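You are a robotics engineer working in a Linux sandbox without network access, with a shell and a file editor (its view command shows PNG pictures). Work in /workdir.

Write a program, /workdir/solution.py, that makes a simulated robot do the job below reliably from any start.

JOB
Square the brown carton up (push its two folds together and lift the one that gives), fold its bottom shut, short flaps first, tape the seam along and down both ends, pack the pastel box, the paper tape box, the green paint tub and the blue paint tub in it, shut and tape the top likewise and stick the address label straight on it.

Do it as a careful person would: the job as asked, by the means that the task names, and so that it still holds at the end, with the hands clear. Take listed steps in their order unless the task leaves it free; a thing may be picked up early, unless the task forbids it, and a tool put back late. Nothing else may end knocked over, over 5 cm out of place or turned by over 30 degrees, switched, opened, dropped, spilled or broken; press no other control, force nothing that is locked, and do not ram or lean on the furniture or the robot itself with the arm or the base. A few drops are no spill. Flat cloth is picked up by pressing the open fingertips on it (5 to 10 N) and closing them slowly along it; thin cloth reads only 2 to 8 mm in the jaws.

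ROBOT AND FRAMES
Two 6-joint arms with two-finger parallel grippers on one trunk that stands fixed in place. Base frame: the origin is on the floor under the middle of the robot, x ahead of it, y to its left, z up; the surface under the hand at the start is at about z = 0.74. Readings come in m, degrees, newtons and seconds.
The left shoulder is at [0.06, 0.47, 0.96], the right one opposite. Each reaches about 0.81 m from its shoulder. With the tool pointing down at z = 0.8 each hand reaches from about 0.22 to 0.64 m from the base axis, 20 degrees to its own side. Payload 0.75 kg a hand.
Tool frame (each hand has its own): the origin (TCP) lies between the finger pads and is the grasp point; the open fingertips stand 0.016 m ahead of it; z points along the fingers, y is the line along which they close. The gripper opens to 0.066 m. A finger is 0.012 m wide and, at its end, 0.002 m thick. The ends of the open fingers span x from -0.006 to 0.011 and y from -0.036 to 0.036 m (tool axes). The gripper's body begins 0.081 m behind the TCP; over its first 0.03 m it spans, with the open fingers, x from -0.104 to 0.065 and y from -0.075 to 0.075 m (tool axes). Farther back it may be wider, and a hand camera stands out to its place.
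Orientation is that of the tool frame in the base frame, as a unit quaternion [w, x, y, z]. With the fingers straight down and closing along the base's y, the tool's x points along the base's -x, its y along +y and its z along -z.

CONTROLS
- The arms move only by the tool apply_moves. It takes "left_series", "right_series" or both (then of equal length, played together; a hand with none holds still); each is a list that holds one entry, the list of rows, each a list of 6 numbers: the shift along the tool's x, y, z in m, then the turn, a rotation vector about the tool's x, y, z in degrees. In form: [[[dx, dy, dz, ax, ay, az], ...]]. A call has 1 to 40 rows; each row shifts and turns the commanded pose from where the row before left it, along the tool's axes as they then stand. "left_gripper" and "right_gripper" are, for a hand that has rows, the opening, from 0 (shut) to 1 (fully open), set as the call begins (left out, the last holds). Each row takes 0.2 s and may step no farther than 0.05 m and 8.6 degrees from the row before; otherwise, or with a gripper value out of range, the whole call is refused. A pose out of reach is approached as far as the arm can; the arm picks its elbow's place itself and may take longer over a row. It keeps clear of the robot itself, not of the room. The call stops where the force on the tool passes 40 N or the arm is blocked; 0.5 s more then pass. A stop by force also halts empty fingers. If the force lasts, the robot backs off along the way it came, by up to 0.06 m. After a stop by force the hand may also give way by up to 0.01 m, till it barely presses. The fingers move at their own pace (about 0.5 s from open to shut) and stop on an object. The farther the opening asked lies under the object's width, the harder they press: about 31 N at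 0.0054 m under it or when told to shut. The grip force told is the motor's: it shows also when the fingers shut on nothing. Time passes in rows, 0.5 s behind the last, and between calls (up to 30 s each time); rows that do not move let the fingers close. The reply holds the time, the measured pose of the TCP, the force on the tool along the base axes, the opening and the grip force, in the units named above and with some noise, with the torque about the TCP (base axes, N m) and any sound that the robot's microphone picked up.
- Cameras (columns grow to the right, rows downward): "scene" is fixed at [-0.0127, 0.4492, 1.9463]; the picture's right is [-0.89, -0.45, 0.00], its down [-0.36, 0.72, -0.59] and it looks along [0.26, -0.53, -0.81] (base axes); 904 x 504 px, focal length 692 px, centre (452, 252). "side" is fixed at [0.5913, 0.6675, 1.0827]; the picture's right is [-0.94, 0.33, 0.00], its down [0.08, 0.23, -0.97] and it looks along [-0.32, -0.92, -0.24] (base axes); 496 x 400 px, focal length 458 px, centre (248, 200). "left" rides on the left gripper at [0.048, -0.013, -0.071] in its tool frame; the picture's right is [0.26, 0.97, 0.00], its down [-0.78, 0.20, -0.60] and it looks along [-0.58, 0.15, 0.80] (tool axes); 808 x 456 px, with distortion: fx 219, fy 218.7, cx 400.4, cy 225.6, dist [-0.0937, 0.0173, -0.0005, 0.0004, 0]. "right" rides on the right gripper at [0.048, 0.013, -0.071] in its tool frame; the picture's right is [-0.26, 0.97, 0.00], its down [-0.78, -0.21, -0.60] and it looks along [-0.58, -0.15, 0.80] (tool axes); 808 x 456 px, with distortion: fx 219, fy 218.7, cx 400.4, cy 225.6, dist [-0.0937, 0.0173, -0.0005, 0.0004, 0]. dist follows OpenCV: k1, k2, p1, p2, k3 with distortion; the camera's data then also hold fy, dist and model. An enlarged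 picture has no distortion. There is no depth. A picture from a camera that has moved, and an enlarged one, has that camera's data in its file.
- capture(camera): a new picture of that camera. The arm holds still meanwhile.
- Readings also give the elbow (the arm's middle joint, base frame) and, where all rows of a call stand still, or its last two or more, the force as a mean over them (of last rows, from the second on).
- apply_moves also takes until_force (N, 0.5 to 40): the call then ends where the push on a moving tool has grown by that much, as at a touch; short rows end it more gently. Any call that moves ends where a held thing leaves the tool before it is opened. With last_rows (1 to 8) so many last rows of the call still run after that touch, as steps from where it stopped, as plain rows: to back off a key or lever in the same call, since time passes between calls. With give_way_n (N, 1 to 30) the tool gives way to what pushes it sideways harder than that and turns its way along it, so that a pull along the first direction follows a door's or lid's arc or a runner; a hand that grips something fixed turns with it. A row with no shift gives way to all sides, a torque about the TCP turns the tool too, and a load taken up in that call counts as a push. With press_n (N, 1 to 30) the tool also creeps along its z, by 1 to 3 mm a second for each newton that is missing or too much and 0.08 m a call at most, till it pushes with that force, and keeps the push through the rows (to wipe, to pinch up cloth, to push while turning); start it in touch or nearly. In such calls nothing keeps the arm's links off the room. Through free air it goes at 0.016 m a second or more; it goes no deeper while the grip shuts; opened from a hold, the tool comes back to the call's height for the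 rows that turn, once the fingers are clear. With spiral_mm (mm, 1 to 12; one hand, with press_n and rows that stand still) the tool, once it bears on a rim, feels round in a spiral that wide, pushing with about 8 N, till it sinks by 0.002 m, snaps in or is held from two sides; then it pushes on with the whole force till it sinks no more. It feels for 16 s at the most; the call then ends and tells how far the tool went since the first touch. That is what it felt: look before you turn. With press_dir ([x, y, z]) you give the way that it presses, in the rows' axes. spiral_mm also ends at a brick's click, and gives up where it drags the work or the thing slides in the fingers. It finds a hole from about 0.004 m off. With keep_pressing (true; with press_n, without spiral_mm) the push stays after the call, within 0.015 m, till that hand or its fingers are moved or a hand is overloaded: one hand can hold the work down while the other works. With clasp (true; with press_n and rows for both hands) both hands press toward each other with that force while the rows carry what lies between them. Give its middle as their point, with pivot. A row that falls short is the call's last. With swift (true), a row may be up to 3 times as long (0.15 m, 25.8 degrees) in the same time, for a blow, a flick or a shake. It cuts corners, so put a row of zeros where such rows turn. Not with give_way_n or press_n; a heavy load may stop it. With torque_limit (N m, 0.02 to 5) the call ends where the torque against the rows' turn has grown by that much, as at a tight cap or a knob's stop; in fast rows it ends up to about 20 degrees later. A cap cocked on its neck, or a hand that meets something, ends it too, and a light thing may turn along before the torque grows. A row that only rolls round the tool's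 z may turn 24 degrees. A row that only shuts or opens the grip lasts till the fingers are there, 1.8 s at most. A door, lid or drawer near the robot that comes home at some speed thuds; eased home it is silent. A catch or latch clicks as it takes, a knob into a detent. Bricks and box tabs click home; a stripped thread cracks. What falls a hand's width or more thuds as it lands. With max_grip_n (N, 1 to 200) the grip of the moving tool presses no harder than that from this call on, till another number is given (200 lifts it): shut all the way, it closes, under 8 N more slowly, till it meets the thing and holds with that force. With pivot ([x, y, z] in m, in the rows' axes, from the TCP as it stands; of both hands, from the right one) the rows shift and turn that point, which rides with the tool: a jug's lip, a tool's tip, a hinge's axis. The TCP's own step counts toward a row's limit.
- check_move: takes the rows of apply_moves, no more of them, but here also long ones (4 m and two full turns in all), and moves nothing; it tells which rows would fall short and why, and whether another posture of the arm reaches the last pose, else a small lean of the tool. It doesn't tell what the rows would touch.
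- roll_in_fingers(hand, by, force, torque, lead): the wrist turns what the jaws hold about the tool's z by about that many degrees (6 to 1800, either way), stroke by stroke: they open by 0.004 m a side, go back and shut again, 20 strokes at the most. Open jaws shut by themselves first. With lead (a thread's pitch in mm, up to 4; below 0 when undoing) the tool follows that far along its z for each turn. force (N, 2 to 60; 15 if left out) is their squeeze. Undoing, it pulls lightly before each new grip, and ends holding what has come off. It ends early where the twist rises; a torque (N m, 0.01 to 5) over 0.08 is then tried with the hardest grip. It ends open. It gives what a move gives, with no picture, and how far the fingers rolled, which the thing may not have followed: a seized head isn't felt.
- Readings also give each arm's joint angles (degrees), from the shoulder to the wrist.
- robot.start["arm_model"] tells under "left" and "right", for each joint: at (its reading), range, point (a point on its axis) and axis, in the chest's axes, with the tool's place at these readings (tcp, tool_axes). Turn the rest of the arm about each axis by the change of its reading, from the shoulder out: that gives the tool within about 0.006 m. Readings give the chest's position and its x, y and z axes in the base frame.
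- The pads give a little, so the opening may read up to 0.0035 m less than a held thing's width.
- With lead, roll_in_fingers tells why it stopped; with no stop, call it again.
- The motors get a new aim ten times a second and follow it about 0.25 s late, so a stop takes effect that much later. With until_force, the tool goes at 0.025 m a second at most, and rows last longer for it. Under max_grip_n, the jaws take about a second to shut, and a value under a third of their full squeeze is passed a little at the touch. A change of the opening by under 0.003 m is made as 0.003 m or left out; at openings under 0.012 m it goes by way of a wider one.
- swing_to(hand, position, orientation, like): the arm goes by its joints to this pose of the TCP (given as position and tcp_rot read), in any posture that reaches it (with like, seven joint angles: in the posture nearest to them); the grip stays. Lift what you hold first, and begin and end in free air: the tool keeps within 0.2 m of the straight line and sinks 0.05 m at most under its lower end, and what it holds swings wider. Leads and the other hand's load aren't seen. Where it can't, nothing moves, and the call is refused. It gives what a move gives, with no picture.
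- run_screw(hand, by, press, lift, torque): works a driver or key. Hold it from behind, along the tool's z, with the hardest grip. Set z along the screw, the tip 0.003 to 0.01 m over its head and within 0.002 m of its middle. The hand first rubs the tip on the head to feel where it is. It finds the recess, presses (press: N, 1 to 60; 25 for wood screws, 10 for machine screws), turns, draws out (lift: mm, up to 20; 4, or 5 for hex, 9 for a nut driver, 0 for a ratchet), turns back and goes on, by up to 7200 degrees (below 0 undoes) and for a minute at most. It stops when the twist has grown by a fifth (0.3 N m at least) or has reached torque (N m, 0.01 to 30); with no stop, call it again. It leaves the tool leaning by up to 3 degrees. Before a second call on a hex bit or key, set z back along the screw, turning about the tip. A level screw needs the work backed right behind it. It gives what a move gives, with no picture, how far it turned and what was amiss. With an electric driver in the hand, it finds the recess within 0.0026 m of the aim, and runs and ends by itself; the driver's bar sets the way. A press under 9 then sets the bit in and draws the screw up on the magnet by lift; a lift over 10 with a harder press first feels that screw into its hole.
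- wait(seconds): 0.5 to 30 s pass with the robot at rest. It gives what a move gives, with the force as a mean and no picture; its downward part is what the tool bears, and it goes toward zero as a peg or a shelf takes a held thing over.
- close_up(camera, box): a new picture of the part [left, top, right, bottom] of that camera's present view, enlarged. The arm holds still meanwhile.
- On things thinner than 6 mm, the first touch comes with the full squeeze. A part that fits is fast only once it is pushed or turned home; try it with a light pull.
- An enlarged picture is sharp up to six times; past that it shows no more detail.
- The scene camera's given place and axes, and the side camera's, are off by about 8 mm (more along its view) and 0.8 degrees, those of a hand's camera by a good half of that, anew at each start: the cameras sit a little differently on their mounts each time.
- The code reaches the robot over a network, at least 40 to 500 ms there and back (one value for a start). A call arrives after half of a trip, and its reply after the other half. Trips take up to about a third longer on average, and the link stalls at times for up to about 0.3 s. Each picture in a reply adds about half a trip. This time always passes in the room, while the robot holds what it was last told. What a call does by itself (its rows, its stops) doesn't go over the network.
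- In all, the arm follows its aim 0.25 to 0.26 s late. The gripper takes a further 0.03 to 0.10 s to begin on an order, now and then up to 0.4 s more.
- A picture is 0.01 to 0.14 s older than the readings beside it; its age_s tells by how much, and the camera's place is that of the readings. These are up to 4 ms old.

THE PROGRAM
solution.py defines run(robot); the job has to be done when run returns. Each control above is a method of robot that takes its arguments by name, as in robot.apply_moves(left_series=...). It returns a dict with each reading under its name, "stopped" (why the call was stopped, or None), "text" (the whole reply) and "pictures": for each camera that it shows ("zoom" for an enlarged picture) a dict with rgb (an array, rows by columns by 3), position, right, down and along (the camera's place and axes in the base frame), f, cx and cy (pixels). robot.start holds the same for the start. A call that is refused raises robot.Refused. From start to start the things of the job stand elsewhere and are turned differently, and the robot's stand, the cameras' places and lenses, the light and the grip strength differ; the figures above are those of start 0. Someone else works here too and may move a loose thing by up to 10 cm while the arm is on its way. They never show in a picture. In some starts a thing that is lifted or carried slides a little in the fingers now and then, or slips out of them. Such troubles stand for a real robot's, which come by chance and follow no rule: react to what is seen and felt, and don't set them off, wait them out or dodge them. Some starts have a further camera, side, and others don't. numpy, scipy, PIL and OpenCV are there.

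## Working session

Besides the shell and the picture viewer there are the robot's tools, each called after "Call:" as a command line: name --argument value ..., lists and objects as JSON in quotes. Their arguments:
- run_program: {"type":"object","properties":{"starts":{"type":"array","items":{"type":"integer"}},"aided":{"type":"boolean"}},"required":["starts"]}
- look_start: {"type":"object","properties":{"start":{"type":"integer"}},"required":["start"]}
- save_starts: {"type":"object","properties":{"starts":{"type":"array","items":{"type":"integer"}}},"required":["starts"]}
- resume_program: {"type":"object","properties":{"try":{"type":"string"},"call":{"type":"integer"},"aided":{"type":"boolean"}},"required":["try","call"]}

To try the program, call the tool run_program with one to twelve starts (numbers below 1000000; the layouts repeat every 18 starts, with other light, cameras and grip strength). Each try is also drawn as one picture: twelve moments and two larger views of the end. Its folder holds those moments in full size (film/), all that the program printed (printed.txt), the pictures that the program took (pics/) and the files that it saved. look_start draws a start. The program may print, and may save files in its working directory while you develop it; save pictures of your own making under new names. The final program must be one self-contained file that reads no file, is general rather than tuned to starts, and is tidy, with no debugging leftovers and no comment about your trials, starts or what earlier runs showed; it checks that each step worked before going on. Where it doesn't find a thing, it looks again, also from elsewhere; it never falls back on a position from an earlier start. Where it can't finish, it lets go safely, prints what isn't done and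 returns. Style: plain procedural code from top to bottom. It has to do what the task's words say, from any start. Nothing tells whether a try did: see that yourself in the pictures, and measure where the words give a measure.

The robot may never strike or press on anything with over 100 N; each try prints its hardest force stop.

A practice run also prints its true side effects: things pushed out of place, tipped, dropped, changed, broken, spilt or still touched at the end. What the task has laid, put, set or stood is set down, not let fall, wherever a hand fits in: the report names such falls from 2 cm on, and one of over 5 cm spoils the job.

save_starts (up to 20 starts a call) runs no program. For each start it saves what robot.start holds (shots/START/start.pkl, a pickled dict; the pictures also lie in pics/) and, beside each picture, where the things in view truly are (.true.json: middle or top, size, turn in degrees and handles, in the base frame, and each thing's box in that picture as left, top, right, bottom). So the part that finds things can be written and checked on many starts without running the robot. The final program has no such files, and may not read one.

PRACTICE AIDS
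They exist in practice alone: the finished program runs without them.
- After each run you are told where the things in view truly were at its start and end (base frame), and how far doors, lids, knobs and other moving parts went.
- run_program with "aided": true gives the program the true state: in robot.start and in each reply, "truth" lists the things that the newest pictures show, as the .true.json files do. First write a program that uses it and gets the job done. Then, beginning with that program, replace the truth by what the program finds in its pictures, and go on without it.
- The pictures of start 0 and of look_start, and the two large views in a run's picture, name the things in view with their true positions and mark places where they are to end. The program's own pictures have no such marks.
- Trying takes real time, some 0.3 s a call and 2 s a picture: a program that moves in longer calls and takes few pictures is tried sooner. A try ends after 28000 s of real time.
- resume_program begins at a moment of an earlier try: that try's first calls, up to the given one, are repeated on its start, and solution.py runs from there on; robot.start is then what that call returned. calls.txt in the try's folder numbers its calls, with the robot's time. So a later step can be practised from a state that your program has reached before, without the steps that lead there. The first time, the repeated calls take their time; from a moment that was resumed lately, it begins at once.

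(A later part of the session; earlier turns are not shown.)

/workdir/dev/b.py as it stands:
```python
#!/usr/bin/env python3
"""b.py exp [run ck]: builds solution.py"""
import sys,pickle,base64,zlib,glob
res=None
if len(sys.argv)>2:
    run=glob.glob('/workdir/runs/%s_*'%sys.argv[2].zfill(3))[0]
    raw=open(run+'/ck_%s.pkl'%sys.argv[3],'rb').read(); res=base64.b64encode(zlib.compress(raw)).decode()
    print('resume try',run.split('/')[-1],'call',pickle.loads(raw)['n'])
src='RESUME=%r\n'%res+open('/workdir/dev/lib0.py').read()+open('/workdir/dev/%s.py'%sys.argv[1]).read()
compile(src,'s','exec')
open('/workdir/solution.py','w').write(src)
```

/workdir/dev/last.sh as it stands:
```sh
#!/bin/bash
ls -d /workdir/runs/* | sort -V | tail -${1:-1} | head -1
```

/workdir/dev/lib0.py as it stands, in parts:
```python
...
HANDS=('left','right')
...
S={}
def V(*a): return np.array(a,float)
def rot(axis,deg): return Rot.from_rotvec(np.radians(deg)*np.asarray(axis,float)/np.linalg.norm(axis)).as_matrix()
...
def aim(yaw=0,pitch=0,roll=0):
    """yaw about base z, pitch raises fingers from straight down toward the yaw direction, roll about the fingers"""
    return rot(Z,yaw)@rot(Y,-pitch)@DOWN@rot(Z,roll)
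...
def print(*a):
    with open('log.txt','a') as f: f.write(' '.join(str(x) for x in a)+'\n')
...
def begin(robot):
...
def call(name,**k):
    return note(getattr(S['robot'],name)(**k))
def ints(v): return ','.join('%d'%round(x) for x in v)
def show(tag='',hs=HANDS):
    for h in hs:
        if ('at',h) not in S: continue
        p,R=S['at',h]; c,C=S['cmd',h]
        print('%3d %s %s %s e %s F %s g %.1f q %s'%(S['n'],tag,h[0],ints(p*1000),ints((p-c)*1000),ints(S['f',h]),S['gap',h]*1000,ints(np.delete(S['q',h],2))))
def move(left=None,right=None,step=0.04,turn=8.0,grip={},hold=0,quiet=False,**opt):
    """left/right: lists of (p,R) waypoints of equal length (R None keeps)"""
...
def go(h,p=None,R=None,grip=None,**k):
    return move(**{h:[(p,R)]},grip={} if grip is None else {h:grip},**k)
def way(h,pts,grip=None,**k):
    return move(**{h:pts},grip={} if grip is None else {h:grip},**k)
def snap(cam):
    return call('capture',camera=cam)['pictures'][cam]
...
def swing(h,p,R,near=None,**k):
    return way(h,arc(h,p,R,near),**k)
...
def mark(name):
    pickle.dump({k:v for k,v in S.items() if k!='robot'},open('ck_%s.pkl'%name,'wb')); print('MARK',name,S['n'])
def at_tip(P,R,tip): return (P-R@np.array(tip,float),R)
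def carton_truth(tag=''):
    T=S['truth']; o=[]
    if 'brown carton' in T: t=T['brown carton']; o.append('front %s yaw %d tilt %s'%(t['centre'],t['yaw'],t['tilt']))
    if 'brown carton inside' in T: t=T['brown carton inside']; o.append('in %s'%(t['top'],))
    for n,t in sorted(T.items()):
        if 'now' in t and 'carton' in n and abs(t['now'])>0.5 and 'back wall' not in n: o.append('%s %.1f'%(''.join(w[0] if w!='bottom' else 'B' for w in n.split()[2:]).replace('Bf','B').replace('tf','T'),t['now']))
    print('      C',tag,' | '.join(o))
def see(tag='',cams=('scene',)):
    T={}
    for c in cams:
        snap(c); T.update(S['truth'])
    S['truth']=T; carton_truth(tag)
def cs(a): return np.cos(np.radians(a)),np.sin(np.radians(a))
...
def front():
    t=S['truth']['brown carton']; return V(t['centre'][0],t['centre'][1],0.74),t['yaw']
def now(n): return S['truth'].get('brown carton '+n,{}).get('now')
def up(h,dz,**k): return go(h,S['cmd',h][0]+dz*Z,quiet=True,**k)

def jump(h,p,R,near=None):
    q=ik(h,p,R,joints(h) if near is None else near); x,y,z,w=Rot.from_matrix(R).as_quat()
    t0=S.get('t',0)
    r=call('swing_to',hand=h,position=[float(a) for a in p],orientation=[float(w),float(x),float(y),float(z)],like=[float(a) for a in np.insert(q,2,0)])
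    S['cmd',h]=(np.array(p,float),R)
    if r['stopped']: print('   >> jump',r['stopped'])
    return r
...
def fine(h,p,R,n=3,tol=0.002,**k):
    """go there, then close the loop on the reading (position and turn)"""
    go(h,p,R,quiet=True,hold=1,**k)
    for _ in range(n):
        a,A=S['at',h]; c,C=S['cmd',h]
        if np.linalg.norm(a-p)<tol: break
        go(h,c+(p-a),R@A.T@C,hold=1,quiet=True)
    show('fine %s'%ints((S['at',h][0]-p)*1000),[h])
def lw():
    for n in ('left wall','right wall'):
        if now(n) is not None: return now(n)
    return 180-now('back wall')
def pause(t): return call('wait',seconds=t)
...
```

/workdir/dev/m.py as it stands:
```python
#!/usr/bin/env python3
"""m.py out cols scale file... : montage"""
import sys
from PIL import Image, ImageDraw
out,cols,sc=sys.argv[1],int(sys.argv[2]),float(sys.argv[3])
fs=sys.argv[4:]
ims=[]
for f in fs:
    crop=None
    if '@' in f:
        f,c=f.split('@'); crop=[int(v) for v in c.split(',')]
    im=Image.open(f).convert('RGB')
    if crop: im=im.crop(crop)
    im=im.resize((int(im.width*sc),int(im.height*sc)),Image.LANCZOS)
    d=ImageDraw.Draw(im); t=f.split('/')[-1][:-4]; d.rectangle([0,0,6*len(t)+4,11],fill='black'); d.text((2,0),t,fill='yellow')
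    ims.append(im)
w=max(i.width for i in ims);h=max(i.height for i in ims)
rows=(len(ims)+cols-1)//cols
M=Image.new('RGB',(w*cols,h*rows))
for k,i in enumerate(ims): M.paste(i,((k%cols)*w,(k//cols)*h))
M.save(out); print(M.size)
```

View /workdir/pics/t.png

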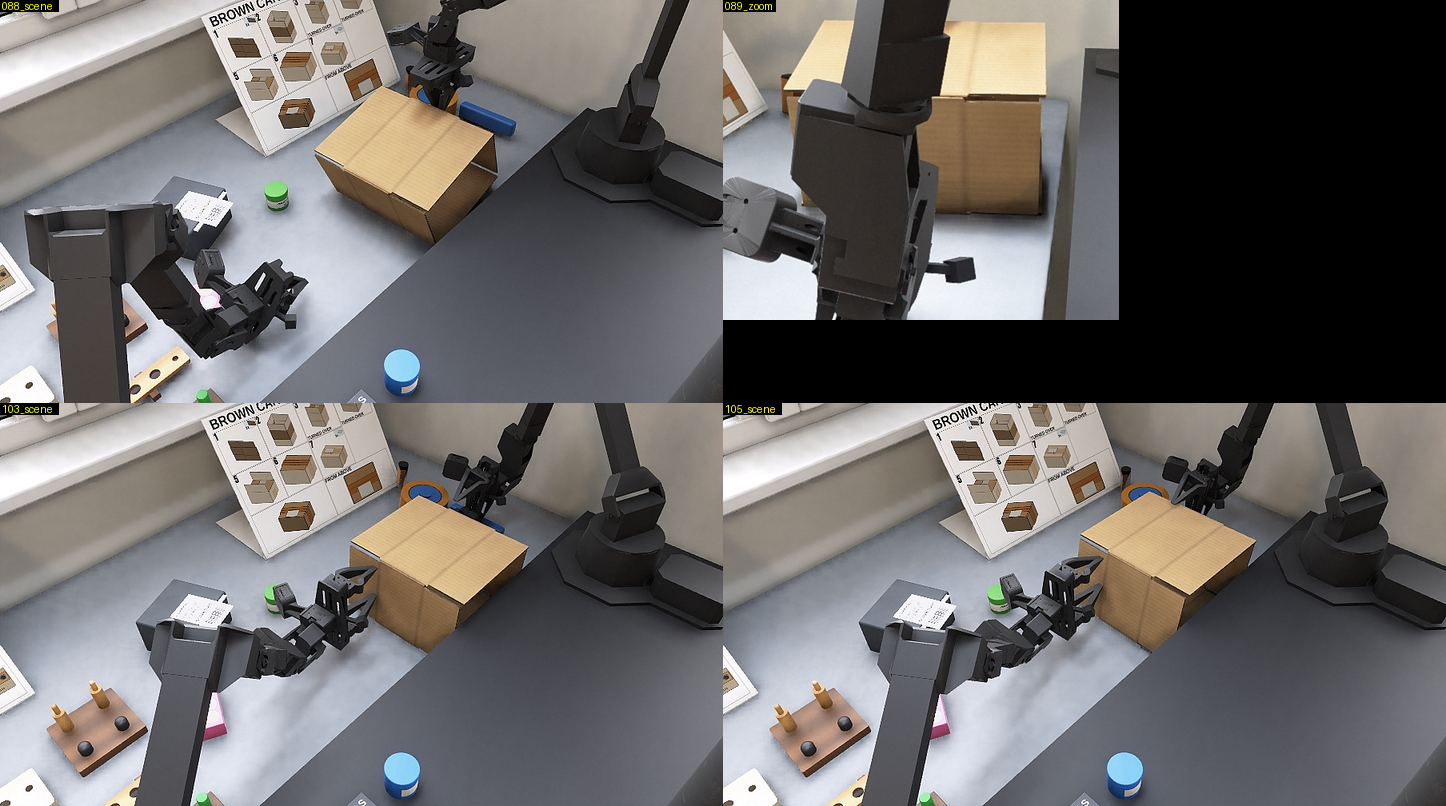

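```bash
cd /workdir
cat > dev/e17.py <<'E'
def run(robot):
    begin(robot); T=(0.002,0,0.015)
    c=V(0.323,-0.113,0.74); yaw=-87; u=rot(Z,yaw)@X; v=np.cross(Z,u)
    def at(th,dz=0,du=0):
        co,si=cs(th); R=aim(yaw+180,0,90)
        K=c+(0.102+0.135*co+du)*u+(0.006+0.135*si+dz)*Z
        return at_tip(K,R,(0.002,-0.009*np.sign(R[:,1]@u),-0.002))
    way('right',[at(a,-0.008-(a-74)*0.0002) for a in (85,95,105,113)],step=0.005,hold=1); carton_truth('over')
    pause(30); carton_truth('held')
    way('right',[at(a,-0.008) for a in np.arange(103,44,-10)]+[at(45,0.02,0.03)],step=0.005,hold=1,quiet=True); carton_truth('  back')
    go('left',S['cmd','left'][0]-0.07*u-0.015*Z,step=0.004); carton_truth('down')
    pause(10); see('free')
    c,yaw=front(); u=rot(Z,yaw)@X; v=np.cross(Z,u)
    up('left',0.12); up('right',0.05)
    mark('a')
    M=c+0.09*Z+0.09*np.cos(np.radians(lw()))*u
    RL=aim(yaw,90,-90); RR=aim(yaw+180,90,90)
    jump('left',M-0.16*u+0.08*Z,RL); jump('right',M+0.16*u+0.08*Z,RR)
    move(left=(M-0.14*u,RL),right=(M+0.14*u,RR),grip=dict(left=0.066,right=0.066),step=0.02)
    fine('left',M-0.125*u,RL); fine('right',M+0.125*u,RR); carton_truth('near')
    mark('b')
    r=move(left=(None,None),right=(None,None),hold=12,press_n=8,clasp=True,pivot=[0,0,0.12]); carton_truth('clasp')
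    snap('scene')
    mark('c')
    def carry(shift,turn,n,force=8):
        pr,Rr=S['at','right']; pl,Rl=S['at','left']; mid=(pr+pl)/2; args={}
        for h,R in (('left',Rl),('right',Rr)):
            rows=[]
            for k in range(n):
                rows.append([float(a) for a in np.r_[R.T@shift/n,R.T@turn/n]])
                R=Rot.from_rotvec(np.radians(turn/n)).as_matrix()@R
            args[h+'_series']=[rows]
        r=call('apply_moves',press_n=force,clasp=True,pivot=[float(a) for a in Rr.T@(mid-pr)],**args)
        for h in HANDS: S['cmd',h]=S['at',h]
        show('carry '+str(r['stopped'])); carton_truth()
    carry(0.08*Z,0*Z,6); snap('scene')
    carry(0*Z,-90*u,14); snap('scene')
    mark('d')
E
python3 dev/b.py e17 31 a
```

```text
resume try 031_start7 call 53
```

Call:
resume_program --try "031_start7" --call 53 --aided true

```text
start 7: the program ran to its end; ended at 179 s after 26 calls; force stops 0; side effects: kit carton right is still touched; kit carton left is still touched; kit paint blue is still touched; kit pastels is still touched; picture: runs/034_start7/film.png
truly, at the start (base frame, m): brown carton middle [0.351, -0.136, 0.742], turned -66.0 degrees; pastel box middle [0.305, 0.077, 0.75], turned -4.0 degrees; brown carton inside top [0.311, -0.154, 0.813], turned -66.0 degrees; paper tape box middle [0.4, 0.196, 0.755], turned -26.0 degrees; green paint tub middle [0.51, -0.047, 0.76], turned -75.0 degrees; blue paint tub middle [0.429, 0.042, 0.76], turned 22.0 degrees; address label middle [0.535, 0.093, 0.815], turned -66.0 degrees; brown carton back wall middle [0.407, -0.264, 0.751], turned to 178.0 degrees (shut 90.0, open 0.0); brown carton back top flap middle [0.486, -0.23, 0.751], turned to 0.0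 degrees (shut 90.0, open 0.0); brown carton back bottom flap middle [0.328, -0.299, 0.751], turned to 0.0 degrees (shut 90.0, open 0.0); brown carton front top flap middle [0.431, -0.102, 0.742], turned to 0.0 degrees (shut 90.0, open 0.0); brown carton left wall middle [0.339, -0.108, 0.748], turned to 2.0 degrees (shut 90.0, open 0.0); brown carton front bottom flap middle [0.272, -0.17, 0.742], turned to 0.0 degrees (shut 90.0, open 0.0); brown carton left top flap middle [0.415, -0.076, 0.748], turned to 0.0 degrees (shut 90.0, open 0.0); blue tape gun middle [0.437, -0.494, 0.769], turned 4.0 degrees; brown carton left bottom flap middle [0.264, -0.141, 0.748], turned to 0.0 degrees (shut 90.0, open 0.0)
truly, at the end (base frame, m): brown carton middle [0.265, -0.12, 0.924], turned -90.0 degrees; pastel box middle [0.066, 0.208, 0.843], turned -91.0 degrees; brown carton inside top [0.336, -0.12, 0.97], turned -90.0 degrees; paper tape box middle [0.4, 0.196, 0.755], turned -26.0 degrees; green paint tub middle [0.51, -0.047, 0.76], turned -75.0 degrees; blue paint tub middle [0.068, 0.115, 0.853], turned -19.0 degrees; address label middle [0.535, 0.093, 0.815], turned -66.0 degrees; brown carton right wall middle [0.338, -0.22, 0.924], turned to 90.4 degrees (shut 90.0, open 0.0); brown carton left wall middle [0.336, -0.017, 0.926], turned to 90.4 degrees (shut 90.0, open 0.0); brown carton left top flap middle [0.337, -0.016, 0.844], turned to 0.0 degrees (shut 90.0, open 0.0); brown carton right top flap middle [0.339, -0.219, 0.841], turned to 0.0 degrees (shut 90.0, open 0.0); brown carton right bottom flap middle [0.337, -0.222, 1.006], turned to 0.0 degrees (shut 90.0, open 0.0); brown carton left bottom flap middle [0.335, -0.018, 1.009], turned to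 0.0 degrees (shut 90.0, open 0.0); brown carton back wall middle [0.409, -0.117, 0.926], turned to 89.6 degrees (shut 90.0, open 0.0); brown carton back top flap middle [0.41, -0.116, 0.84], turned to 0.1 degrees (shut 90.0, open 0.0); brown carton back bottom flap middle [0.408, -0.119, 1.012], turned to 0.1 degrees (shut 90.0, open 0.0)
truly, parts that move: brown carton back wall turns from 90 (shut) to 0 (open) degrees: 178 at the start, 45 to 178 on the way, 89.6 at the end; brown carton back top flap turns from 90 (shut) to 0 (open) degrees: 0 at the start, 0 to 0.1 on the way, 0.1 at the end; brown carton back bottom flap turns from 90 (shut) to 0 (open) degrees: 0 at the start, 0 to 0.1 on the way, 0.1 at the end; brown carton front top flap turns from 90 (shut) to 0 (open) degrees: 0 at the start, 0 to 1.2 on the way, 1.2 at the end; brown carton left wall turns from 90 (shut) to 0 (open) degrees: 2 at the start, 2 to 135 on the way, 90.4 at the end; brown carton front bottom flap turns from 90 (shut) to 0 (open) degrees: 0 at the start, 0 to 0.4 on the way, 0.4 at the end; brown carton left top flap turns from 90 (shut) to 0 (open) degrees: 0 at the start, 0 to 0 on the way, 0 at the end; brown carton left bottom flap turns from 90 (shut) to 0 (open) degrees: 0 at the start, 0 to 0 on the way, 0 at the end
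```

```bash
cd /workdir; d=$(dev/last.sh); cat $d/log.txt; python3 dev/m.py pics/t.png 2 0.8 $(ls $d/pics/*png | tail -4)
```

```text
 54  r 328,-162,865 e 0,9,13 F -9,-16,3 g 0.0 q 50,18,104,-1,56,46
      C over front [0.324, -0.115, 0.77] yaw -89 tilt 17 | in [0.28, -0.136, 0.839] | fT 1.1 | lw 133.3 | rw 133.3
      C held front [0.325, -0.115, 0.771] yaw -88 tilt 17 | in [0.281, -0.138, 0.839] | fT 1.1 | lw 135.0 | rw 135.0
      C   back front [0.324, -0.113, 0.768] yaw -88 tilt 15 | in [0.281, -0.134, 0.837] | fT 1.1 | lw 83.0 | rw 83.0
 58  l 285,64,771 e -4,-2,-6 F 5,-7,-10 g 0.0 q 47,40,125,134,53,-93
      C down front [0.326, -0.106, 0.742] yaw -87 tilt 0 | in [0.282, -0.108, 0.813] | fT 1.2 | lw 82.2 | rw 82.2
      C free front [0.326, -0.106, 0.742] yaw -87 tilt 0 | in [0.282, -0.108, 0.813] | fT 1.2 | lw 82.2 | rw 82.2
MARK a 62
 65  l 318,26,825 e -1,4,-5 F -5,5,7 g 66.1 q 45,48,115,136,77,-78
 65  r 332,-259,828 e -2,-1,-2 F -8,-1,8 g 66.1 q 2,46,129,89,90,-84
 69 fine -1,0,-4 l 319,7,826 e -4,4,-18 F -2,2,-2 g 66.1 q 47,49,112,138,75,-77
 73 fine 0,0,-1 r 333,-243,829 e -3,1,-12 F 7,3,-13 g 66.1 q 6,45,129,93,89,-84
      C near front [0.326, -0.106, 0.742] yaw -87 tilt 0 | in [0.282, -0.108, 0.813] | fT 1.2 | lw 82.2 | rw 82.2
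MARK b 73
 74 stop l 330,-4,832 e 7,-7,-12 F -4,13,4 g 66.1 q 47,49,110,139,74,-77
 74 stop r 335,-234,831 e -1,10,-10 F 4,-8,-10 g 65.7 q 7,45,129,96,89,-84
 74  l 330,-4,832 e 0,0,0 F -4,13,4 g 66.1 q 47,49,110,139,74,-77
 74  r 335,-234,831 e 0,0,0 F 4,-8,-10 g 65.7 q 7,45,129,96,89,-84
      C clasp front [0.333, -0.119, 0.743] yaw -89 tilt 0 | in [0.289, -0.12, 0.814] | fT 1.2 | lw 90.3 | rw 90.3
MARK c 75
 76 carry None l 332,-5,889 e 0,0,0 F 7,6,-16 g 66.1 q 47,38,113,137,66,-71
 76 carry None r 338,-232,911 e 0,0,0 F 9,-16,-8 g 66.1 q 8,28,134,96,88,-72
      C  front [0.335, -0.118, 0.812] yaw -88 tilt 7 | in [0.29, -0.111, 0.883] | fT 1.2 | lw 82.4 | rw 82.4
 78 carry None l 346,-4,893 e 0,0,0 F -9,17,6 g 66.1 q 44,40,108,130,69,22
 78 carry None r 346,-233,909 e 0,0,0 F -9,-12,5 g 66.1 q 7,28,131,93,87,20
      C  front [0.265, -0.12, 0.924] yaw -89 tilt 89 | in [0.336, -0.12, 0.969] | fT 1.2 | lw 90.3 | rw 90.3
MARK d 79
(1446, 806)
```

View /workdir/pics/t.png

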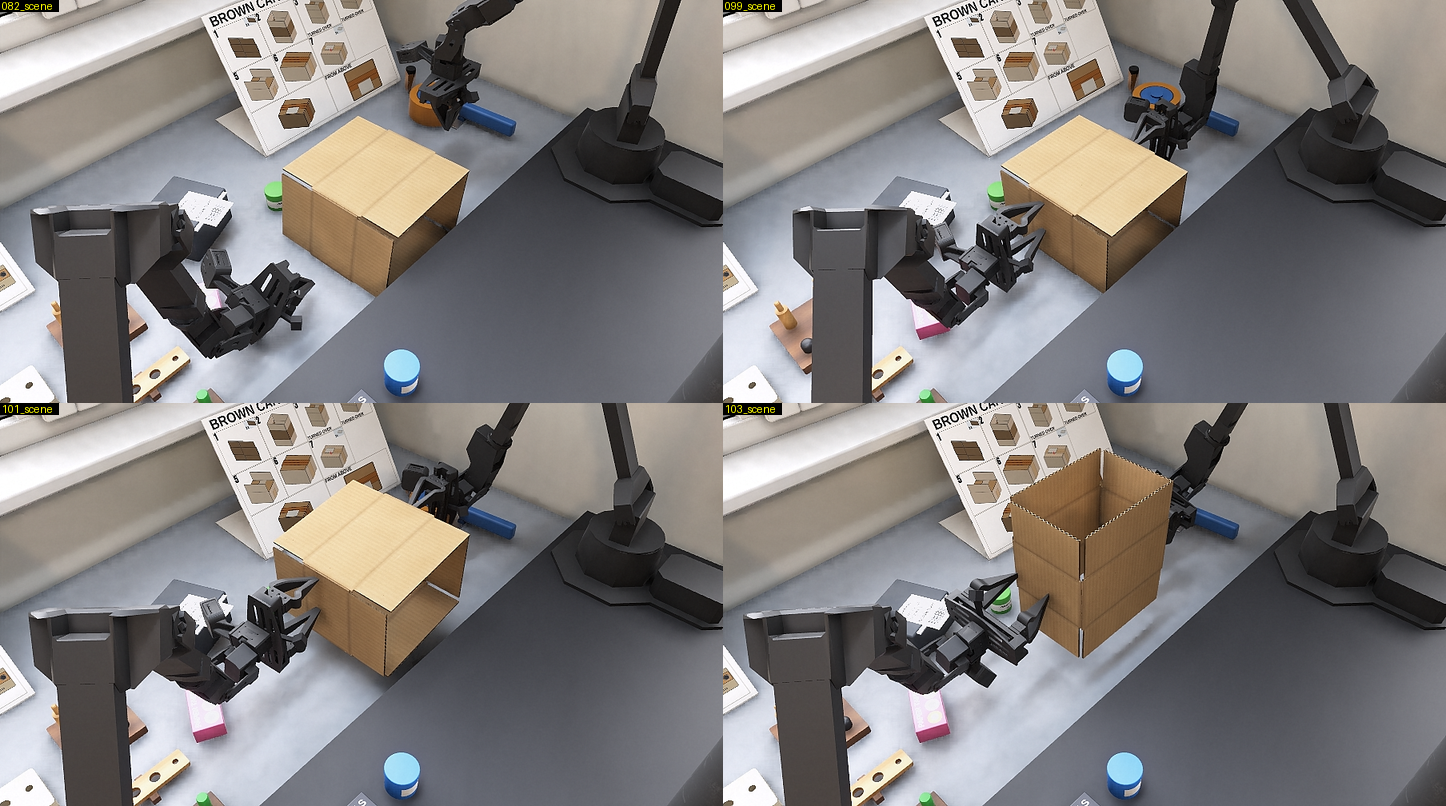

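```bash
cd /workdir
cat >> dev/lib0.py <<'E'
def carry(shift,turn,n,force=8):
    pr,Rr=S['at','right']; pl,Rl=S['at','left']; mid=(pr+pl)/2; args={}
    for h,R in (('left',Rl),('right',Rr)):
        rows=[]
        for k in range(n):
            rows.append([float(a) for a in np.r_[R.T@shift/n,R.T@turn/n]])
            R=Rot.from_rotvec(np.radians(turn/n)).as_matrix()@R
        args[h+'_series']=[rows]
    r=call('apply_moves',press_n=force,clasp=True,pivot=[float(a) for a in Rr.T@(mid-pr)],**args)
    for h in HANDS: S['cmd',h]=S['at',h]
    show('carry '+str(r['stopped'])); box_truth()
def box():
    """centre of the walls and yaw of the long side (near -90 or 0), from the truth"""
    T=S['truth']; g=lambda n:V(*T['brown carton'+n]['centre']) if 'brown carton'+n in T else None
    yaw=T['brown carton']['yaw'] if 'brown carton' in T else S['boxyaw']; S['boxyaw']=yaw
    l,r,f,b=g(' left wall'),g(' right wall'),g(''),g(' back wall')
    if l is not None and r is not None:
        return (l+r)/2,np.degrees(np.arctan2((r-l)[1],(r-l)[0]))
    if f is not None and b is not None: return (f+b)/2,yaw
    return None,yaw
def box_truth(tag=''):
    c,yaw=box(); T=S['truth']; o=[]
    for e,m in (('bottom','B'),('top','T')):
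        o.append(m+' '+' '.join('%s%s'%(s[0],'?' if now(s+' '+e+' flap') is None else '%d'%round(now(s+' '+e+' flap'))) for s in ('left','right','front','back')))
    try: w='%.1f'%lw()
    except Exception: w='?'
    print('      B',tag,'?' if c is None else ints(c*1000),'yaw %.0f'%yaw,'tilt',T.get('brown carton',{}).get('tilt'),'lw',w,'|',' | '.join(o))
E
cat > dev/e18.py <<'E'
def run(robot):
    begin(robot); T=(0.002,0,0.015)
    c,yaw=box(); u=rot(Z,yaw)@X
    carry((0.862-c[2])*Z,0*Z,8)
    move(left=(S['cmd','left'][0]-0.04*u,None),right=(S['cmd','right'][0]+0.04*u,None),step=0.008); box_truth('set')
    move(left=(S['cmd','left'][0]+0.1*Z,None),right=(S['cmd','right'][0]+0.1*Z,None),grip=dict(left=0,right=0),quiet=True); snap('scene'); box_truth('free')
    mark('a')
    c,yaw=box(); u=rot(Z,yaw)@X
    R={-1:aim(yaw,30,-90),1:aim(yaw+180,30,90)}
    def tip(s,ph,r):
        co,si=cs(ph); return at_tip(c+0.047*Z+s*u*(0.098-r*si+0.005*co)+(r*co+0.005*si)*Z,R[s],T)
    jump('left',*tip(-1,-25,0.07)); jump('right',*tip(1,-25,0.07))
    fine('left',*tip(-1,-15,0.06)); fine('right',*tip(1,-15,0.06))
    def both(L,**k): return move(left=[tip(-1,*a) for a in L],right=[tip(1,*a) for a in L],step=0.008,hold=1,**k)
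    rad=lambda a:0.06-0.025*min(max(a,0),135)/135
    for top,t in ((30,0),(60,0),(90,0),(90,10),(110,0),(125,0),(125,10)):
        both([(a,rad(a)) for a in list(np.arange(0,top,15))+[top]])
        if t: pause(t)
        box_truth('fold %d %ds'%(top,t))
        if top==125 and t: snap('scene')
        both([(a,rad(a)) for a in np.arange(top-15,-16,-15)],quiet=True); box_truth('   rest')
    pause(20); snap('scene'); box_truth('20s')
    mark('b')
E
python3 dev/b.py e18 34 d
```

```text
resume try 034_start7 call 79
```

Call:
resume_program --try "034_start7" --call 79 --aided true

```text
start 7: the program ran to its end; ended at 287 s after 31 calls; force stops 1, the hardest at 40 N; side effects: kit paint blue is still touched; kit pastels is still touched; picture: runs/035_start7/film.png
truly, at the start (base frame, m): brown carton middle [0.351, -0.136, 0.742], turned -66.0 degrees; pastel box middle [0.305, 0.077, 0.75], turned -4.0 degrees; brown carton inside top [0.311, -0.154, 0.813], turned -66.0 degrees; paper tape box middle [0.4, 0.196, 0.755], turned -26.0 degrees; green paint tub middle [0.51, -0.047, 0.76], turned -75.0 degrees; blue paint tub middle [0.429, 0.042, 0.76], turned 22.0 degrees; address label middle [0.535, 0.093, 0.815], turned -66.0 degrees; brown carton back wall middle [0.407, -0.264, 0.751], turned to 178.0 degrees (shut 90.0, open 0.0); brown carton back top flap middle [0.486, -0.23, 0.751], turned to 0.0 degrees (shut 90.0, open 0.0); brown carton back bottom flap middle [0.328, -0.299, 0.751], turned to 0.0 degrees (shut 90.0, open 0.0); brown carton front top flap middle [0.431, -0.102, 0.742], turned to 0.0 degrees (shut 90.0, open 0.0); brown carton left wall middle [0.339, -0.108, 0.748], turned to 2.0 degrees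 (shut 90.0, open 0.0); brown carton front bottom flap middle [0.272, -0.17, 0.742], turned to 0.0 degrees (shut 90.0, open 0.0); brown carton left top flap middle [0.415, -0.076, 0.748], turned to 0.0 degrees (shut 90.0, open 0.0); blue tape gun middle [0.437, -0.494, 0.769], turned 4.0 degrees; brown carton left bottom flap middle [0.264, -0.141, 0.748], turned to 0.0 degrees (shut 90.0, open 0.0)
truly, at the end (base frame, m): brown carton middle [0.275, -0.119, 0.861], turned -89.0 degrees; pastel box middle [0.066, 0.208, 0.843], turned -91.0 degrees; brown carton inside top [0.347, -0.118, 0.906], turned -89.0 degrees; paper tape box middle [0.4, 0.196, 0.755], turned -26.0 degrees; green paint tub middle [0.51, -0.047, 0.76], turned -75.0 degrees; blue paint tub middle [0.068, 0.115, 0.853], turned -19.0 degrees; address label middle [0.535, 0.093, 0.815], turned -66.0 degrees; brown carton left bottom flap middle [0.344, -0.054, 0.917], turned to 76.0 degrees (shut 90.0, open 0.0); brown carton right bottom flap middle [0.35, -0.19, 0.921], turned to 68.2 degrees (shut 90.0, open 0.0); brown carton left wall middle [0.345, -0.019, 0.861], turned to 87.3 degrees (shut 90.0, open 0.0); brown carton right wall middle [0.349, -0.223, 0.861], turned to 87.3 degrees (shut 90.0, open 0.0); brown carton front bottom flap middle [0.275, -0.119, 0.948], turned to -0.1 degrees (shut 90.0, open 0.0); brown carton back bottom flap middle [0.419, -0.123, 0.948], turned to 0.1 degrees (shut 90.0, open 0.0); brown carton back wall middle [0.419, -0.123, 0.861], turned to 92.7 degrees (shut 90.0, open 0.0); brown carton left top flap middle [0.345, -0.019, 0.779], turned to 0.0 degrees (shut 90.0, open 0.0); brown carton right top flap middle [0.349, -0.223, 0.779], turned to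 0.0 degrees (shut 90.0, open 0.0)
truly, parts that move: brown carton back wall turns from 90 (shut) to 0 (open) degrees: 178 at the start, 45 to 178 on the way, 92.7 at the end; brown carton back top flap turns from 90 (shut) to 0 (open) degrees: 0 at the start, -0.5 to 1.6 on the way, 0.8 at the end; brown carton back bottom flap turns from 90 (shut) to 0 (open) degrees: 0 at the start, 0 to 0.1 on the way, 0.1 at the end; brown carton front top flap turns from 90 (shut) to 0 (open) degrees: 0 at the start, 0 to 2.2 on the way, 1.8 at the end; brown carton left wall turns from 90 (shut) to 0 (open) degrees: 2 at the start, 2 to 135 on the way, 87.3 at the end; brown carton front bottom flap turns from 90 (shut) to 0 (open) degrees: 0 at the start, -0.1 to 0.4 on the way, -0.1 at the end; brown carton left top flap turns from 90 (shut) to 0 (open) degrees: 0 at the start, 0 to 0 on the way, 0 at the end; brown carton left bottom flap turns from 90 (shut) to 0 (open) degrees: 0 at the start, -0.1 to 126.8 on the way, 76 at the end
```

```bash
cd /workdir; d=$(dev/last.sh); cat $d/log.txt; python3 dev/m.py pics/t.png 3 1 $(ls $d/pics/*png | tail -3 | sed 's/$/@280,20,760,420/')
```

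```text
 80 carry stopped in row 8 (left hand): the force on the tool passed its limit at 40 N (the readings are from after the stop); the commanded pose is now the measured one l 353,-4,851 e 0,0,0 F -1,2,2 g 66.1 q 43,49,105,132,73,20
 80 carry stopped in row 8 (left hand): the force on the tool passed its limit at 40 N (the readings are from after the stop); the commanded pose is now the measured one r 347,-234,849 e 0,0,0 F 0,-1,4 g 66.1 q 7,41,127,93,88,12
      B  342,-120,874 yaw -91 tilt 90 lw 92.8 | B l0 r0 f? b0 | T l0 r? f1 b0
 81  l 350,30,852 e -2,-6,1 F 6,-10,-3 g 66.1 q 40,47,110,128,78,18
 81  r 349,-273,849 e 2,1,0 F 4,2,-2 g 66.1 q 0,40,127,85,89,11
      B set 343,-123,861 yaw -91 tilt 90 lw 91.5 | B l0 r0 f? b0 | T l0 r? f1 b0
      B free 343,-123,861 yaw -91 tilt 90 lw 91.5 | B l0 r0 f0 b0 | T l0 r? f? b0
MARK a 83
 89 fine 1,-2,1 l 347,1,978 e 0,0,-11 F 5,-6,2 g 0.0 q 52,23,78,22,56,43
 91 fine 1,0,-1 r 344,-249,976 e -3,-3,-7 F -9,-4,-4 g 0.0 q 23,-5,118,32,59,9
 92  l 349,-34,965 e 3,7,-6 F -10,18,-1 g 0.0 q 54,30,69,20,58,47
 92  r 343,-212,966 e -1,-6,-5 F -9,-12,-1 g 0.0 q 30,-2,116,31,55,14
      B fold 30 0s 343,-120,861 yaw -91 tilt 90 lw 90.2 | B l23 r24 f0 b0 | T l0 r? f? b0
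      B    rest 344,-121,861 yaw -90 tilt 90 lw 89.5 | B l8 r8 f0 b0 | T l0 r? f? b0
 94  l 349,-53,950 e 4,4,0 F -8,14,3 g 0.0 q 56,34,66,20,56,48
 94  r 343,-191,949 e -2,-3,-1 F -6,-4,7 g 0.0 q 32,2,115,33,51,15
      B fold 60 0s 344,-120,861 yaw -90 tilt 90 lw 89.3 | B l52 r54 f0 b0 | T l0 r? f? b1
      B    rest 344,-120,861 yaw -90 tilt 90 lw 89.2 | B l24 r25 f0 b0 | T l0 r? f? b0
 96  l 347,-62,930 e 1,-1,4 F 3,-4,9 g 0.0 q 56,36,67,21,53,47
 96  r 345,-183,930 e 1,2,4 F 4,3,10 g 0.0 q 33,4,116,35,47,12
      B fold 90 0s 347,-121,861 yaw -89 tilt 90 lw 88.1 | B l78 r79 f0 b0 | T l0 r? f? b2
      B    rest 344,-121,861 yaw -89 tilt 90 lw 88.1 | B l40 r40 f0 b0 | T l0 r? f? b0
 98  l 346,-61,928 e 1,0,2 F 1,0,8 g 0.0 q 56,36,67,20,53,47
 98  r 345,-184,929 e 1,1,3 F 3,3,10 g 0.0 q 33,4,117,35,47,12
      B fold 90 10s 348,-121,861 yaw -89 tilt 90 lw 87.4 | B l85 r82 f0 b0 | T l0 r? f? b1
      B    rest 346,-120,861 yaw -89 tilt 90 lw 87.5 | B l49 r48 f0 b0 | T l0 r? f2 b?
101  l 344,-58,912 e -1,-2,0 F 4,-7,7 g 0.0 q 56,36,70,22,50,46
101  r 343,-186,916 e -1,4,4 F 2,5,9 g 0.0 q 33,5,118,37,45,10
      B fold 110 0s 348,-121,861 yaw -89 tilt 90 lw 87.4 | B l102 r96 f0 b0 | T l0 r? f2 b?
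      B    rest 346,-120,861 yaw -89 tilt 90 lw 87.6 | B l54 r52 f0 b0 | T l0 r? f2 b?
103  l 344,-51,898 e -2,-1,-6 F 5,-10,6 g 0.0 q 56,36,72,22,49,44
103  r 343,-192,906 e -1,4,3 F 4,6,8 g 0.0 q 32,6,120,38,44,7
      B fold 125 0s 348,-122,861 yaw -89 tilt 90 lw 87.3 | B l126 r111 f0 b0 | T l0 r? f2 b?
      B    rest 346,-121,861 yaw -89 tilt 90 lw 87.5 | B l64 r59 f0 b0 | T l0 r? f2 b?
105  l 344,-51,898 e -2,-1,-6 F 5,-8,6 g 0.0 q 56,36,72,22,49,44
105  r 343,-192,907 e -1,4,3 F 3,5,9 g 0.0 q 32,6,120,38,44,7
      B fold 125 10s 348,-122,861 yaw -89 tilt 90 lw 87.3 | B l127 r115 f0 b0 | T l0 r? f2 b?
      B    rest 347,-121,861 yaw -89 tilt 90 lw 87.3 | B l76 r68 f0 b0 | T l0 r? f2 b?
      B 20s 347,-121,861 yaw -89 tilt 90 lw 87.3 | B l76 r68 f0 b0 | T l0 r? f2 b?
MARK b 110
(1440, 400)
```

View /workdir/pics/t.png

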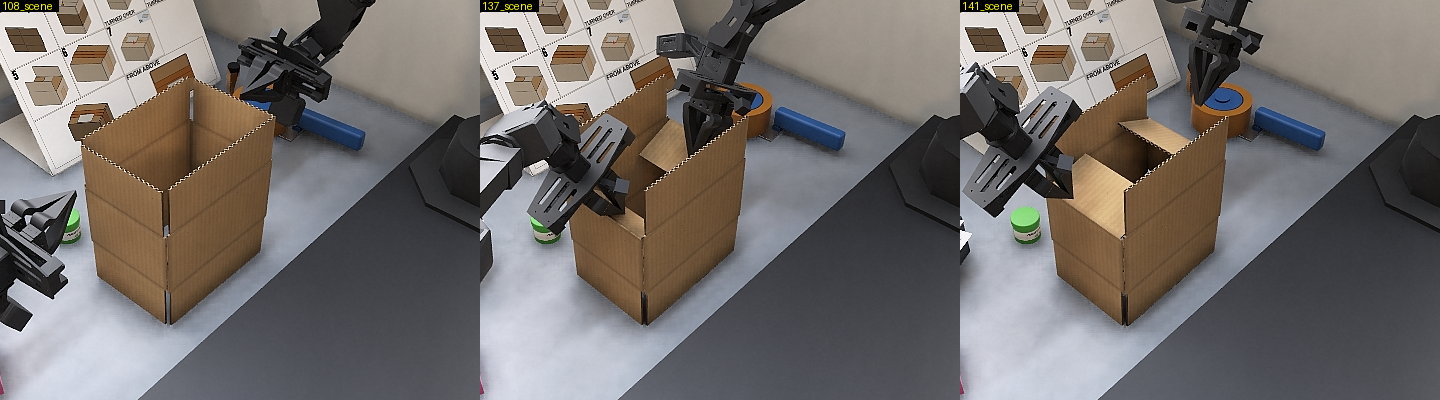

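```bash
cd /workdir
cat > dev/e19.py <<'E'
def run(robot):
    begin(robot); T=(0.002,0,0.015)
    c,yaw=box(); u=rot(Z,yaw)@X; v=np.cross(Z,u)
    up('right',0.08); go('left',S['cmd','left'][0]+V(0,0.12,0.06),quiet=True)
    def pinch(c,yaw,dz=0):
        u=rot(Z,yaw)@X; v=np.cross(Z,u); return (c-0.071*v+(0.09+dz)*Z,aim(yaw,0,180))
    jump('right',*pinch(c,yaw,0.08)); go('right',grip=0.04,quiet=True); fine('right',*pinch(c,yaw,0.05)); go('right',*pinch(c,yaw),step=0.015,hold=1)
    go('right',grip=0,hold=4); box_truth('pinched')
    c1=V(0.35,-0.11,0.861); y1=-12
    o=S['cmd','right'][0]-pinch(c,yaw)[0]
    way('right',[(pinch(c+(c1-c)*k,yaw+(y1-yaw)*k)[0]+o,pinch(c,yaw+(y1-yaw)*k)[1]) for k in np.linspace(0,1,20)[1:]],hold=1); box_truth('turned')
    go('right',grip=0.04,hold=2,quiet=True); up('right',0.08); snap('scene'); box_truth('free')
    mark('a')
    c,yaw=box(); u=rot(Z,yaw)@X; v=np.cross(Z,u)
    R={1:aim(yaw-90,60),-1:aim(yaw+90,60)}; du={1:-0.05,-1:-0.0}
    def tip(s,ph,r):
        co,si=cs(ph); return at_tip(c+du[s]*u+0.051*Z+s*v*(0.069-r*si+0.005*co)+(r*co+0.005*si)*Z,R[s],(0.005,0,0.016))
    jump('left',*tip(1,-25,0.07)); jump('right',*tip(-1,-25,0.07))
    fine('left',*tip(1,-15,0.06),grip=0); fine('right',*tip(-1,-15,0.06),grip=0)
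    def both(L,**k): return move(left=[tip(1,*a) for a in L],right=[tip(-1,*a) for a in L],step=0.008,hold=1,**k)
    rad=lambda a:0.06-0.015*min(max(a,0),90)/90
    for a in (15,30,45,60,75,90):
        both([(a,rad(a))]); box_truth('fold %d'%a)
    snap('scene')
    mark('b')
E
python3 dev/b.py e19 35 b
```

```text
resume try 035_start7 call 110
```

Call:
resume_program --try "035_start7" --call 110 --aided true

```text
start 7: the program ran to its end; ended at 322 s after 26 calls; force stops 1, the hardest at 40 N; side effects: kit paint blue is still touched; kit pastels is still touched; picture: runs/036_start7/film.png
truly, at the start (base frame, m): brown carton middle [0.351, -0.136, 0.742], turned -66.0 degrees; pastel box middle [0.305, 0.077, 0.75], turned -4.0 degrees; brown carton inside top [0.311, -0.154, 0.813], turned -66.0 degrees; paper tape box middle [0.4, 0.196, 0.755], turned -26.0 degrees; green paint tub middle [0.51, -0.047, 0.76], turned -75.0 degrees; blue paint tub middle [0.429, 0.042, 0.76], turned 22.0 degrees; address label middle [0.535, 0.093, 0.815], turned -66.0 degrees; brown carton back wall middle [0.407, -0.264, 0.751], turned to 178.0 degrees (shut 90.0, open 0.0); brown carton back top flap middle [0.486, -0.23, 0.751], turned to 0.0 degrees (shut 90.0, open 0.0); brown carton back bottom flap middle [0.328, -0.299, 0.751], turned to 0.0 degrees (shut 90.0, open 0.0); brown carton front top flap middle [0.431, -0.102, 0.742], turned to 0.0 degrees (shut 90.0, open 0.0); brown carton left wall middle [0.339, -0.108, 0.748], turned to 2.0 degrees (shut 90.0, open 0.0); brown carton front bottom flap middle [0.272, -0.17, 0.742], turned to 0.0 degrees (shut 90.0, open 0.0); brown carton left top flap middle [0.415,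 -0.076, 0.748], turned to 0.0 degrees (shut 90.0, open 0.0); blue tape gun middle [0.437, -0.494, 0.769], turned 4.0 degrees; brown carton left bottom flap middle [0.264, -0.141, 0.748], turned to 0.0 degrees (shut 90.0, open 0.0)
truly, at the end (base frame, m): brown carton middle [0.381, -0.162, 0.861], turned -45.0 degrees; pastel box middle [0.066, 0.208, 0.843], turned -91.0 degrees; brown carton inside top [0.432, -0.112, 0.906], turned -45.0 degrees; paper tape box middle [0.4, 0.196, 0.755], turned -26.0 degrees; green paint tub middle [0.51, -0.047, 0.76], turned -75.0 degrees; blue paint tub middle [0.068, 0.115, 0.853], turned -19.0 degrees; address label middle [0.535, 0.093, 0.815], turned -66.0 degrees; brown carton front bottom flap middle [0.381, -0.163, 0.948], turned to -0.4 degrees (shut 90.0, open 0.0); brown carton left bottom flap middle [0.386, -0.067, 0.917], turned to 75.6 degrees (shut 90.0, open 0.0); brown carton left wall middle [0.363, -0.041, 0.861], turned to 87.7 degrees (shut 90.0, open 0.0); brown carton right bottom flap middle [0.483, -0.162, 0.922], turned to 67.8 degrees (shut 90.0, open 0.0); brown carton front top flap middle [0.381, -0.162, 0.775], turned to 0.2 degrees (shut 90.0, open 0.0); brown carton left top flap middle [0.363, -0.041, 0.779], turned to 0.0 degrees (shut 90.0, open 0.0); brown carton back bottom flap middle [0.487, -0.065, 0.948], turned to 0.0 degrees (shut 90.0, open 0.0); brown carton right wall middle [0.506, -0.186, 0.861], turned to 87.7 degrees (shut 90.0, open 0.0); brown carton back wall middle [0.487, -0.065, 0.861], turned to 92.3 degrees (shut 90.0, open 0.0)
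truly, parts that move: brown carton back wall turns from 90 (shut) to 0 (open) degrees: 178 at the start, 87.2 to 178 on the way, 92.3 at the end; brown carton back top flap turns from 90 (shut) to 0 (open) degrees: 0 at the start, -0.5 to 1.6 on the way, 0.6 at the end; brown carton back bottom flap turns from 90 (shut) to 0 (open) degrees: 0 at the start, 0 to 0.1 on the way, 0 at the end; brown carton front top flap turns from 90 (shut) to 0 (open) degrees: 0 at the start, -1.3 to 2.2 on the way, 0.2 at the end; brown carton left wall turns from 90 (shut) to 0 (open) degrees: 2 at the start, 2 to 92.8 on the way, 87.7 at the end; brown carton front bottom flap turns from 90 (shut) to 0 (open) degrees: 0 at the start, -0.6 to 0.9 on the way, -0.4 at the end; brown carton left top flap turns from 90 (shut) to 0 (open) degrees: 0 at the start, 0 to 0 on the way, 0 at the end; brown carton left bottom flap turns from 90 (shut) to 0 (open) degrees: 0 at the start, -0.1 to 126.8 on the way, 75.6 at the end
```

```bash
cd /workdir; d=$(dev/last.sh); cat $d/log.txt; python3 dev/m.py pics/t.png 3 1 $(ls $d/pics/*png | tail -3 | sed 's/$/@280,20,760,420/')
```

```text
115 fine 0,0,0 r 276,-123,1001 e 0,0,0 F 2,3,6 g 39.9 q 58,10,88,0,82,-33
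116  r 277,-122,950 e 1,0,-1 F 2,4,6 g 39.9 q 58,13,95,0,73,-33
117  r 277,-122,949 e 1,0,-2 F 3,3,8 g 2.3 q 58,13,95,0,73,-32
      B pinched 346,-120,861 yaw -88 tilt 90 lw 87.3 | B l76 r68 f1 b0 | T l? r0 f2 b?
118  r 333,-180,949 e -2,-1,-2 F -7,-7,0 g 2.3 q 47,11,97,0,72,-121
      B turned 346,-110,861 yaw -12 tilt 90 lw 87.1 | B l76 r68 f0 b0 | T l? r0 f-1 b?
      B free 345,-110,861 yaw -12 tilt 90 lw 87.1 | B l76 r68 f0 b0 | T l? r0 f-1 b?
MARK a 121
127 fine 1,-1,-1 l 317,-2,980 e 1,2,-14 F -4,5,-2 g 0.0 q 46,20,99,74,48,-102
129 fine 0,0,-1 r 325,-208,980 e -3,-2,-6 F -10,-4,-1 g 0.0 q 22,-9,137,82,46,-116
130  l 309,-26,974 e -1,4,-7 F -6,11,0 g 0.0 q 49,22,95,72,46,-99
130  r 327,-182,976 e -4,-3,-5 F -9,-7,-2 g 0.0 q 27,-6,135,84,43,-115
      B fold 15 433,-117,861 yaw -44 tilt 90 lw 87.7 | B l76 r68 f0 b0 | T l0 r? f0 b?
131  l 306,-40,967 e -2,3,-8 F -6,10,1 g 0.0 q 50,24,93,72,45,-99
131  r 329,-169,968 e -4,-3,-6 F -8,-7,0 g 0.0 q 29,-4,133,87,41,-116
      B fold 30 433,-117,861 yaw -44 tilt 90 lw 87.7 | B l76 r68 f0 b0 | T l0 r? f0 b?
132  l 304,-50,956 e -2,4,-9 F -8,11,2 g 0.0 q 52,26,92,73,44,-99
132  r 332,-158,959 e -4,-3,-6 F -9,-7,1 g 0.0 q 31,-1,133,90,40,-119
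      B fold 45 433,-117,861 yaw -44 tilt 90 lw 87.7 | B l76 r68 f0 b0 | T l0 r? f0 b?
133  l 303,-57,945 e -1,4,-8 F -7,11,3 g 0.0 q 52,28,91,75,43,-100
133  r 334,-151,948 e -4,-3,-6 F -9,-8,1 g 0.0 q 32,2,132,93,39,-122
      B fold 60 433,-117,861 yaw -44 tilt 90 lw 87.7 | B l76 r68 f0 b0 | T l0 r? f0 b?
134  l 302,-61,934 e -2,3,-7 F -8,10,3 g 0.0 q 53,30,91,76,42,-102
134  r 336,-147,937 e -2,-3,-4 F -6,-6,4 g 0.0 q 32,4,132,97,39,-126
      B fold 75 433,-116,861 yaw -44 tilt 90 lw 87.7 | B l76 r68 f0 b0 | T l0 r? f0 b?
135  l 303,-63,924 e 0,2,-5 F -2,6,4 g 0.0 q 53,31,91,78,42,-105
135  r 339,-145,928 e 1,-1,-1 F 2,1,5 g 0.0 q 33,6,132,100,39,-130
      B fold 90 434,-114,861 yaw -45 tilt 90 lw 87.7 | B l76 r68 f0 b0 | T l0 r? f0 b?
MARK b 136
(1440, 400)
```

View /workdir/pics/t.png

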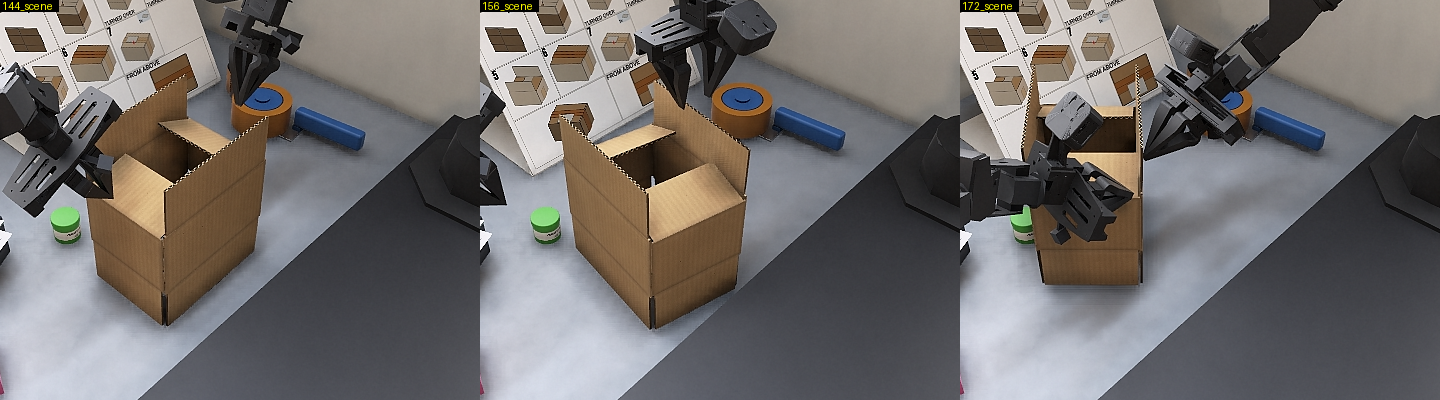

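```bash
cd /workdir
cat > dev/e20.py <<'E'
def run(robot):
    begin(robot)
    c,yaw=box(); u=rot(Z,yaw)@X; v=np.cross(Z,u)
    R={1:aim(yaw-90,60),-1:aim(yaw+90,60)}; du={1:-0.04,-1:-0.0}
    def tip(s,ph,r):
        co,si=cs(ph); return at_tip(c+du[s]*u+0.051*Z+s*v*(0.069-r*si+0.005*co)+(r*co+0.005*si)*Z,R[s],(0.005,0,0.016))
    go('right',S['cmd','right'][0]-0.1*v+0.03*Z,quiet=True,grip=0)
    swing('right',tip(-1,-15,0.06)[0]-0.06*v+0.04*Z,R[-1]); swing('left',tip(1,-15,0.06)[0]+0.06*v+0.04*Z,R[1])
    fine('left',*tip(1,-15,0.06),grip=0); fine('right',*tip(-1,-15,0.06),grip=0)
    def both(L,**k): return move(left=[tip(1,*a) for a in L],right=[tip(-1,*a) for a in L],step=0.008,hold=1,**k)
    rad=lambda a:0.06-0.015*min(max(a,0),90)/90
    for a in (15,30,45,60,75,90):
        both([(a,rad(a))]); box_truth('fold %d'%a)
        if a==45: snap('scene')
    snap('scene')
    mark('b')
E
python3 dev/b.py e20 36 a
```

```text
resume try 036_start7 call 121
```

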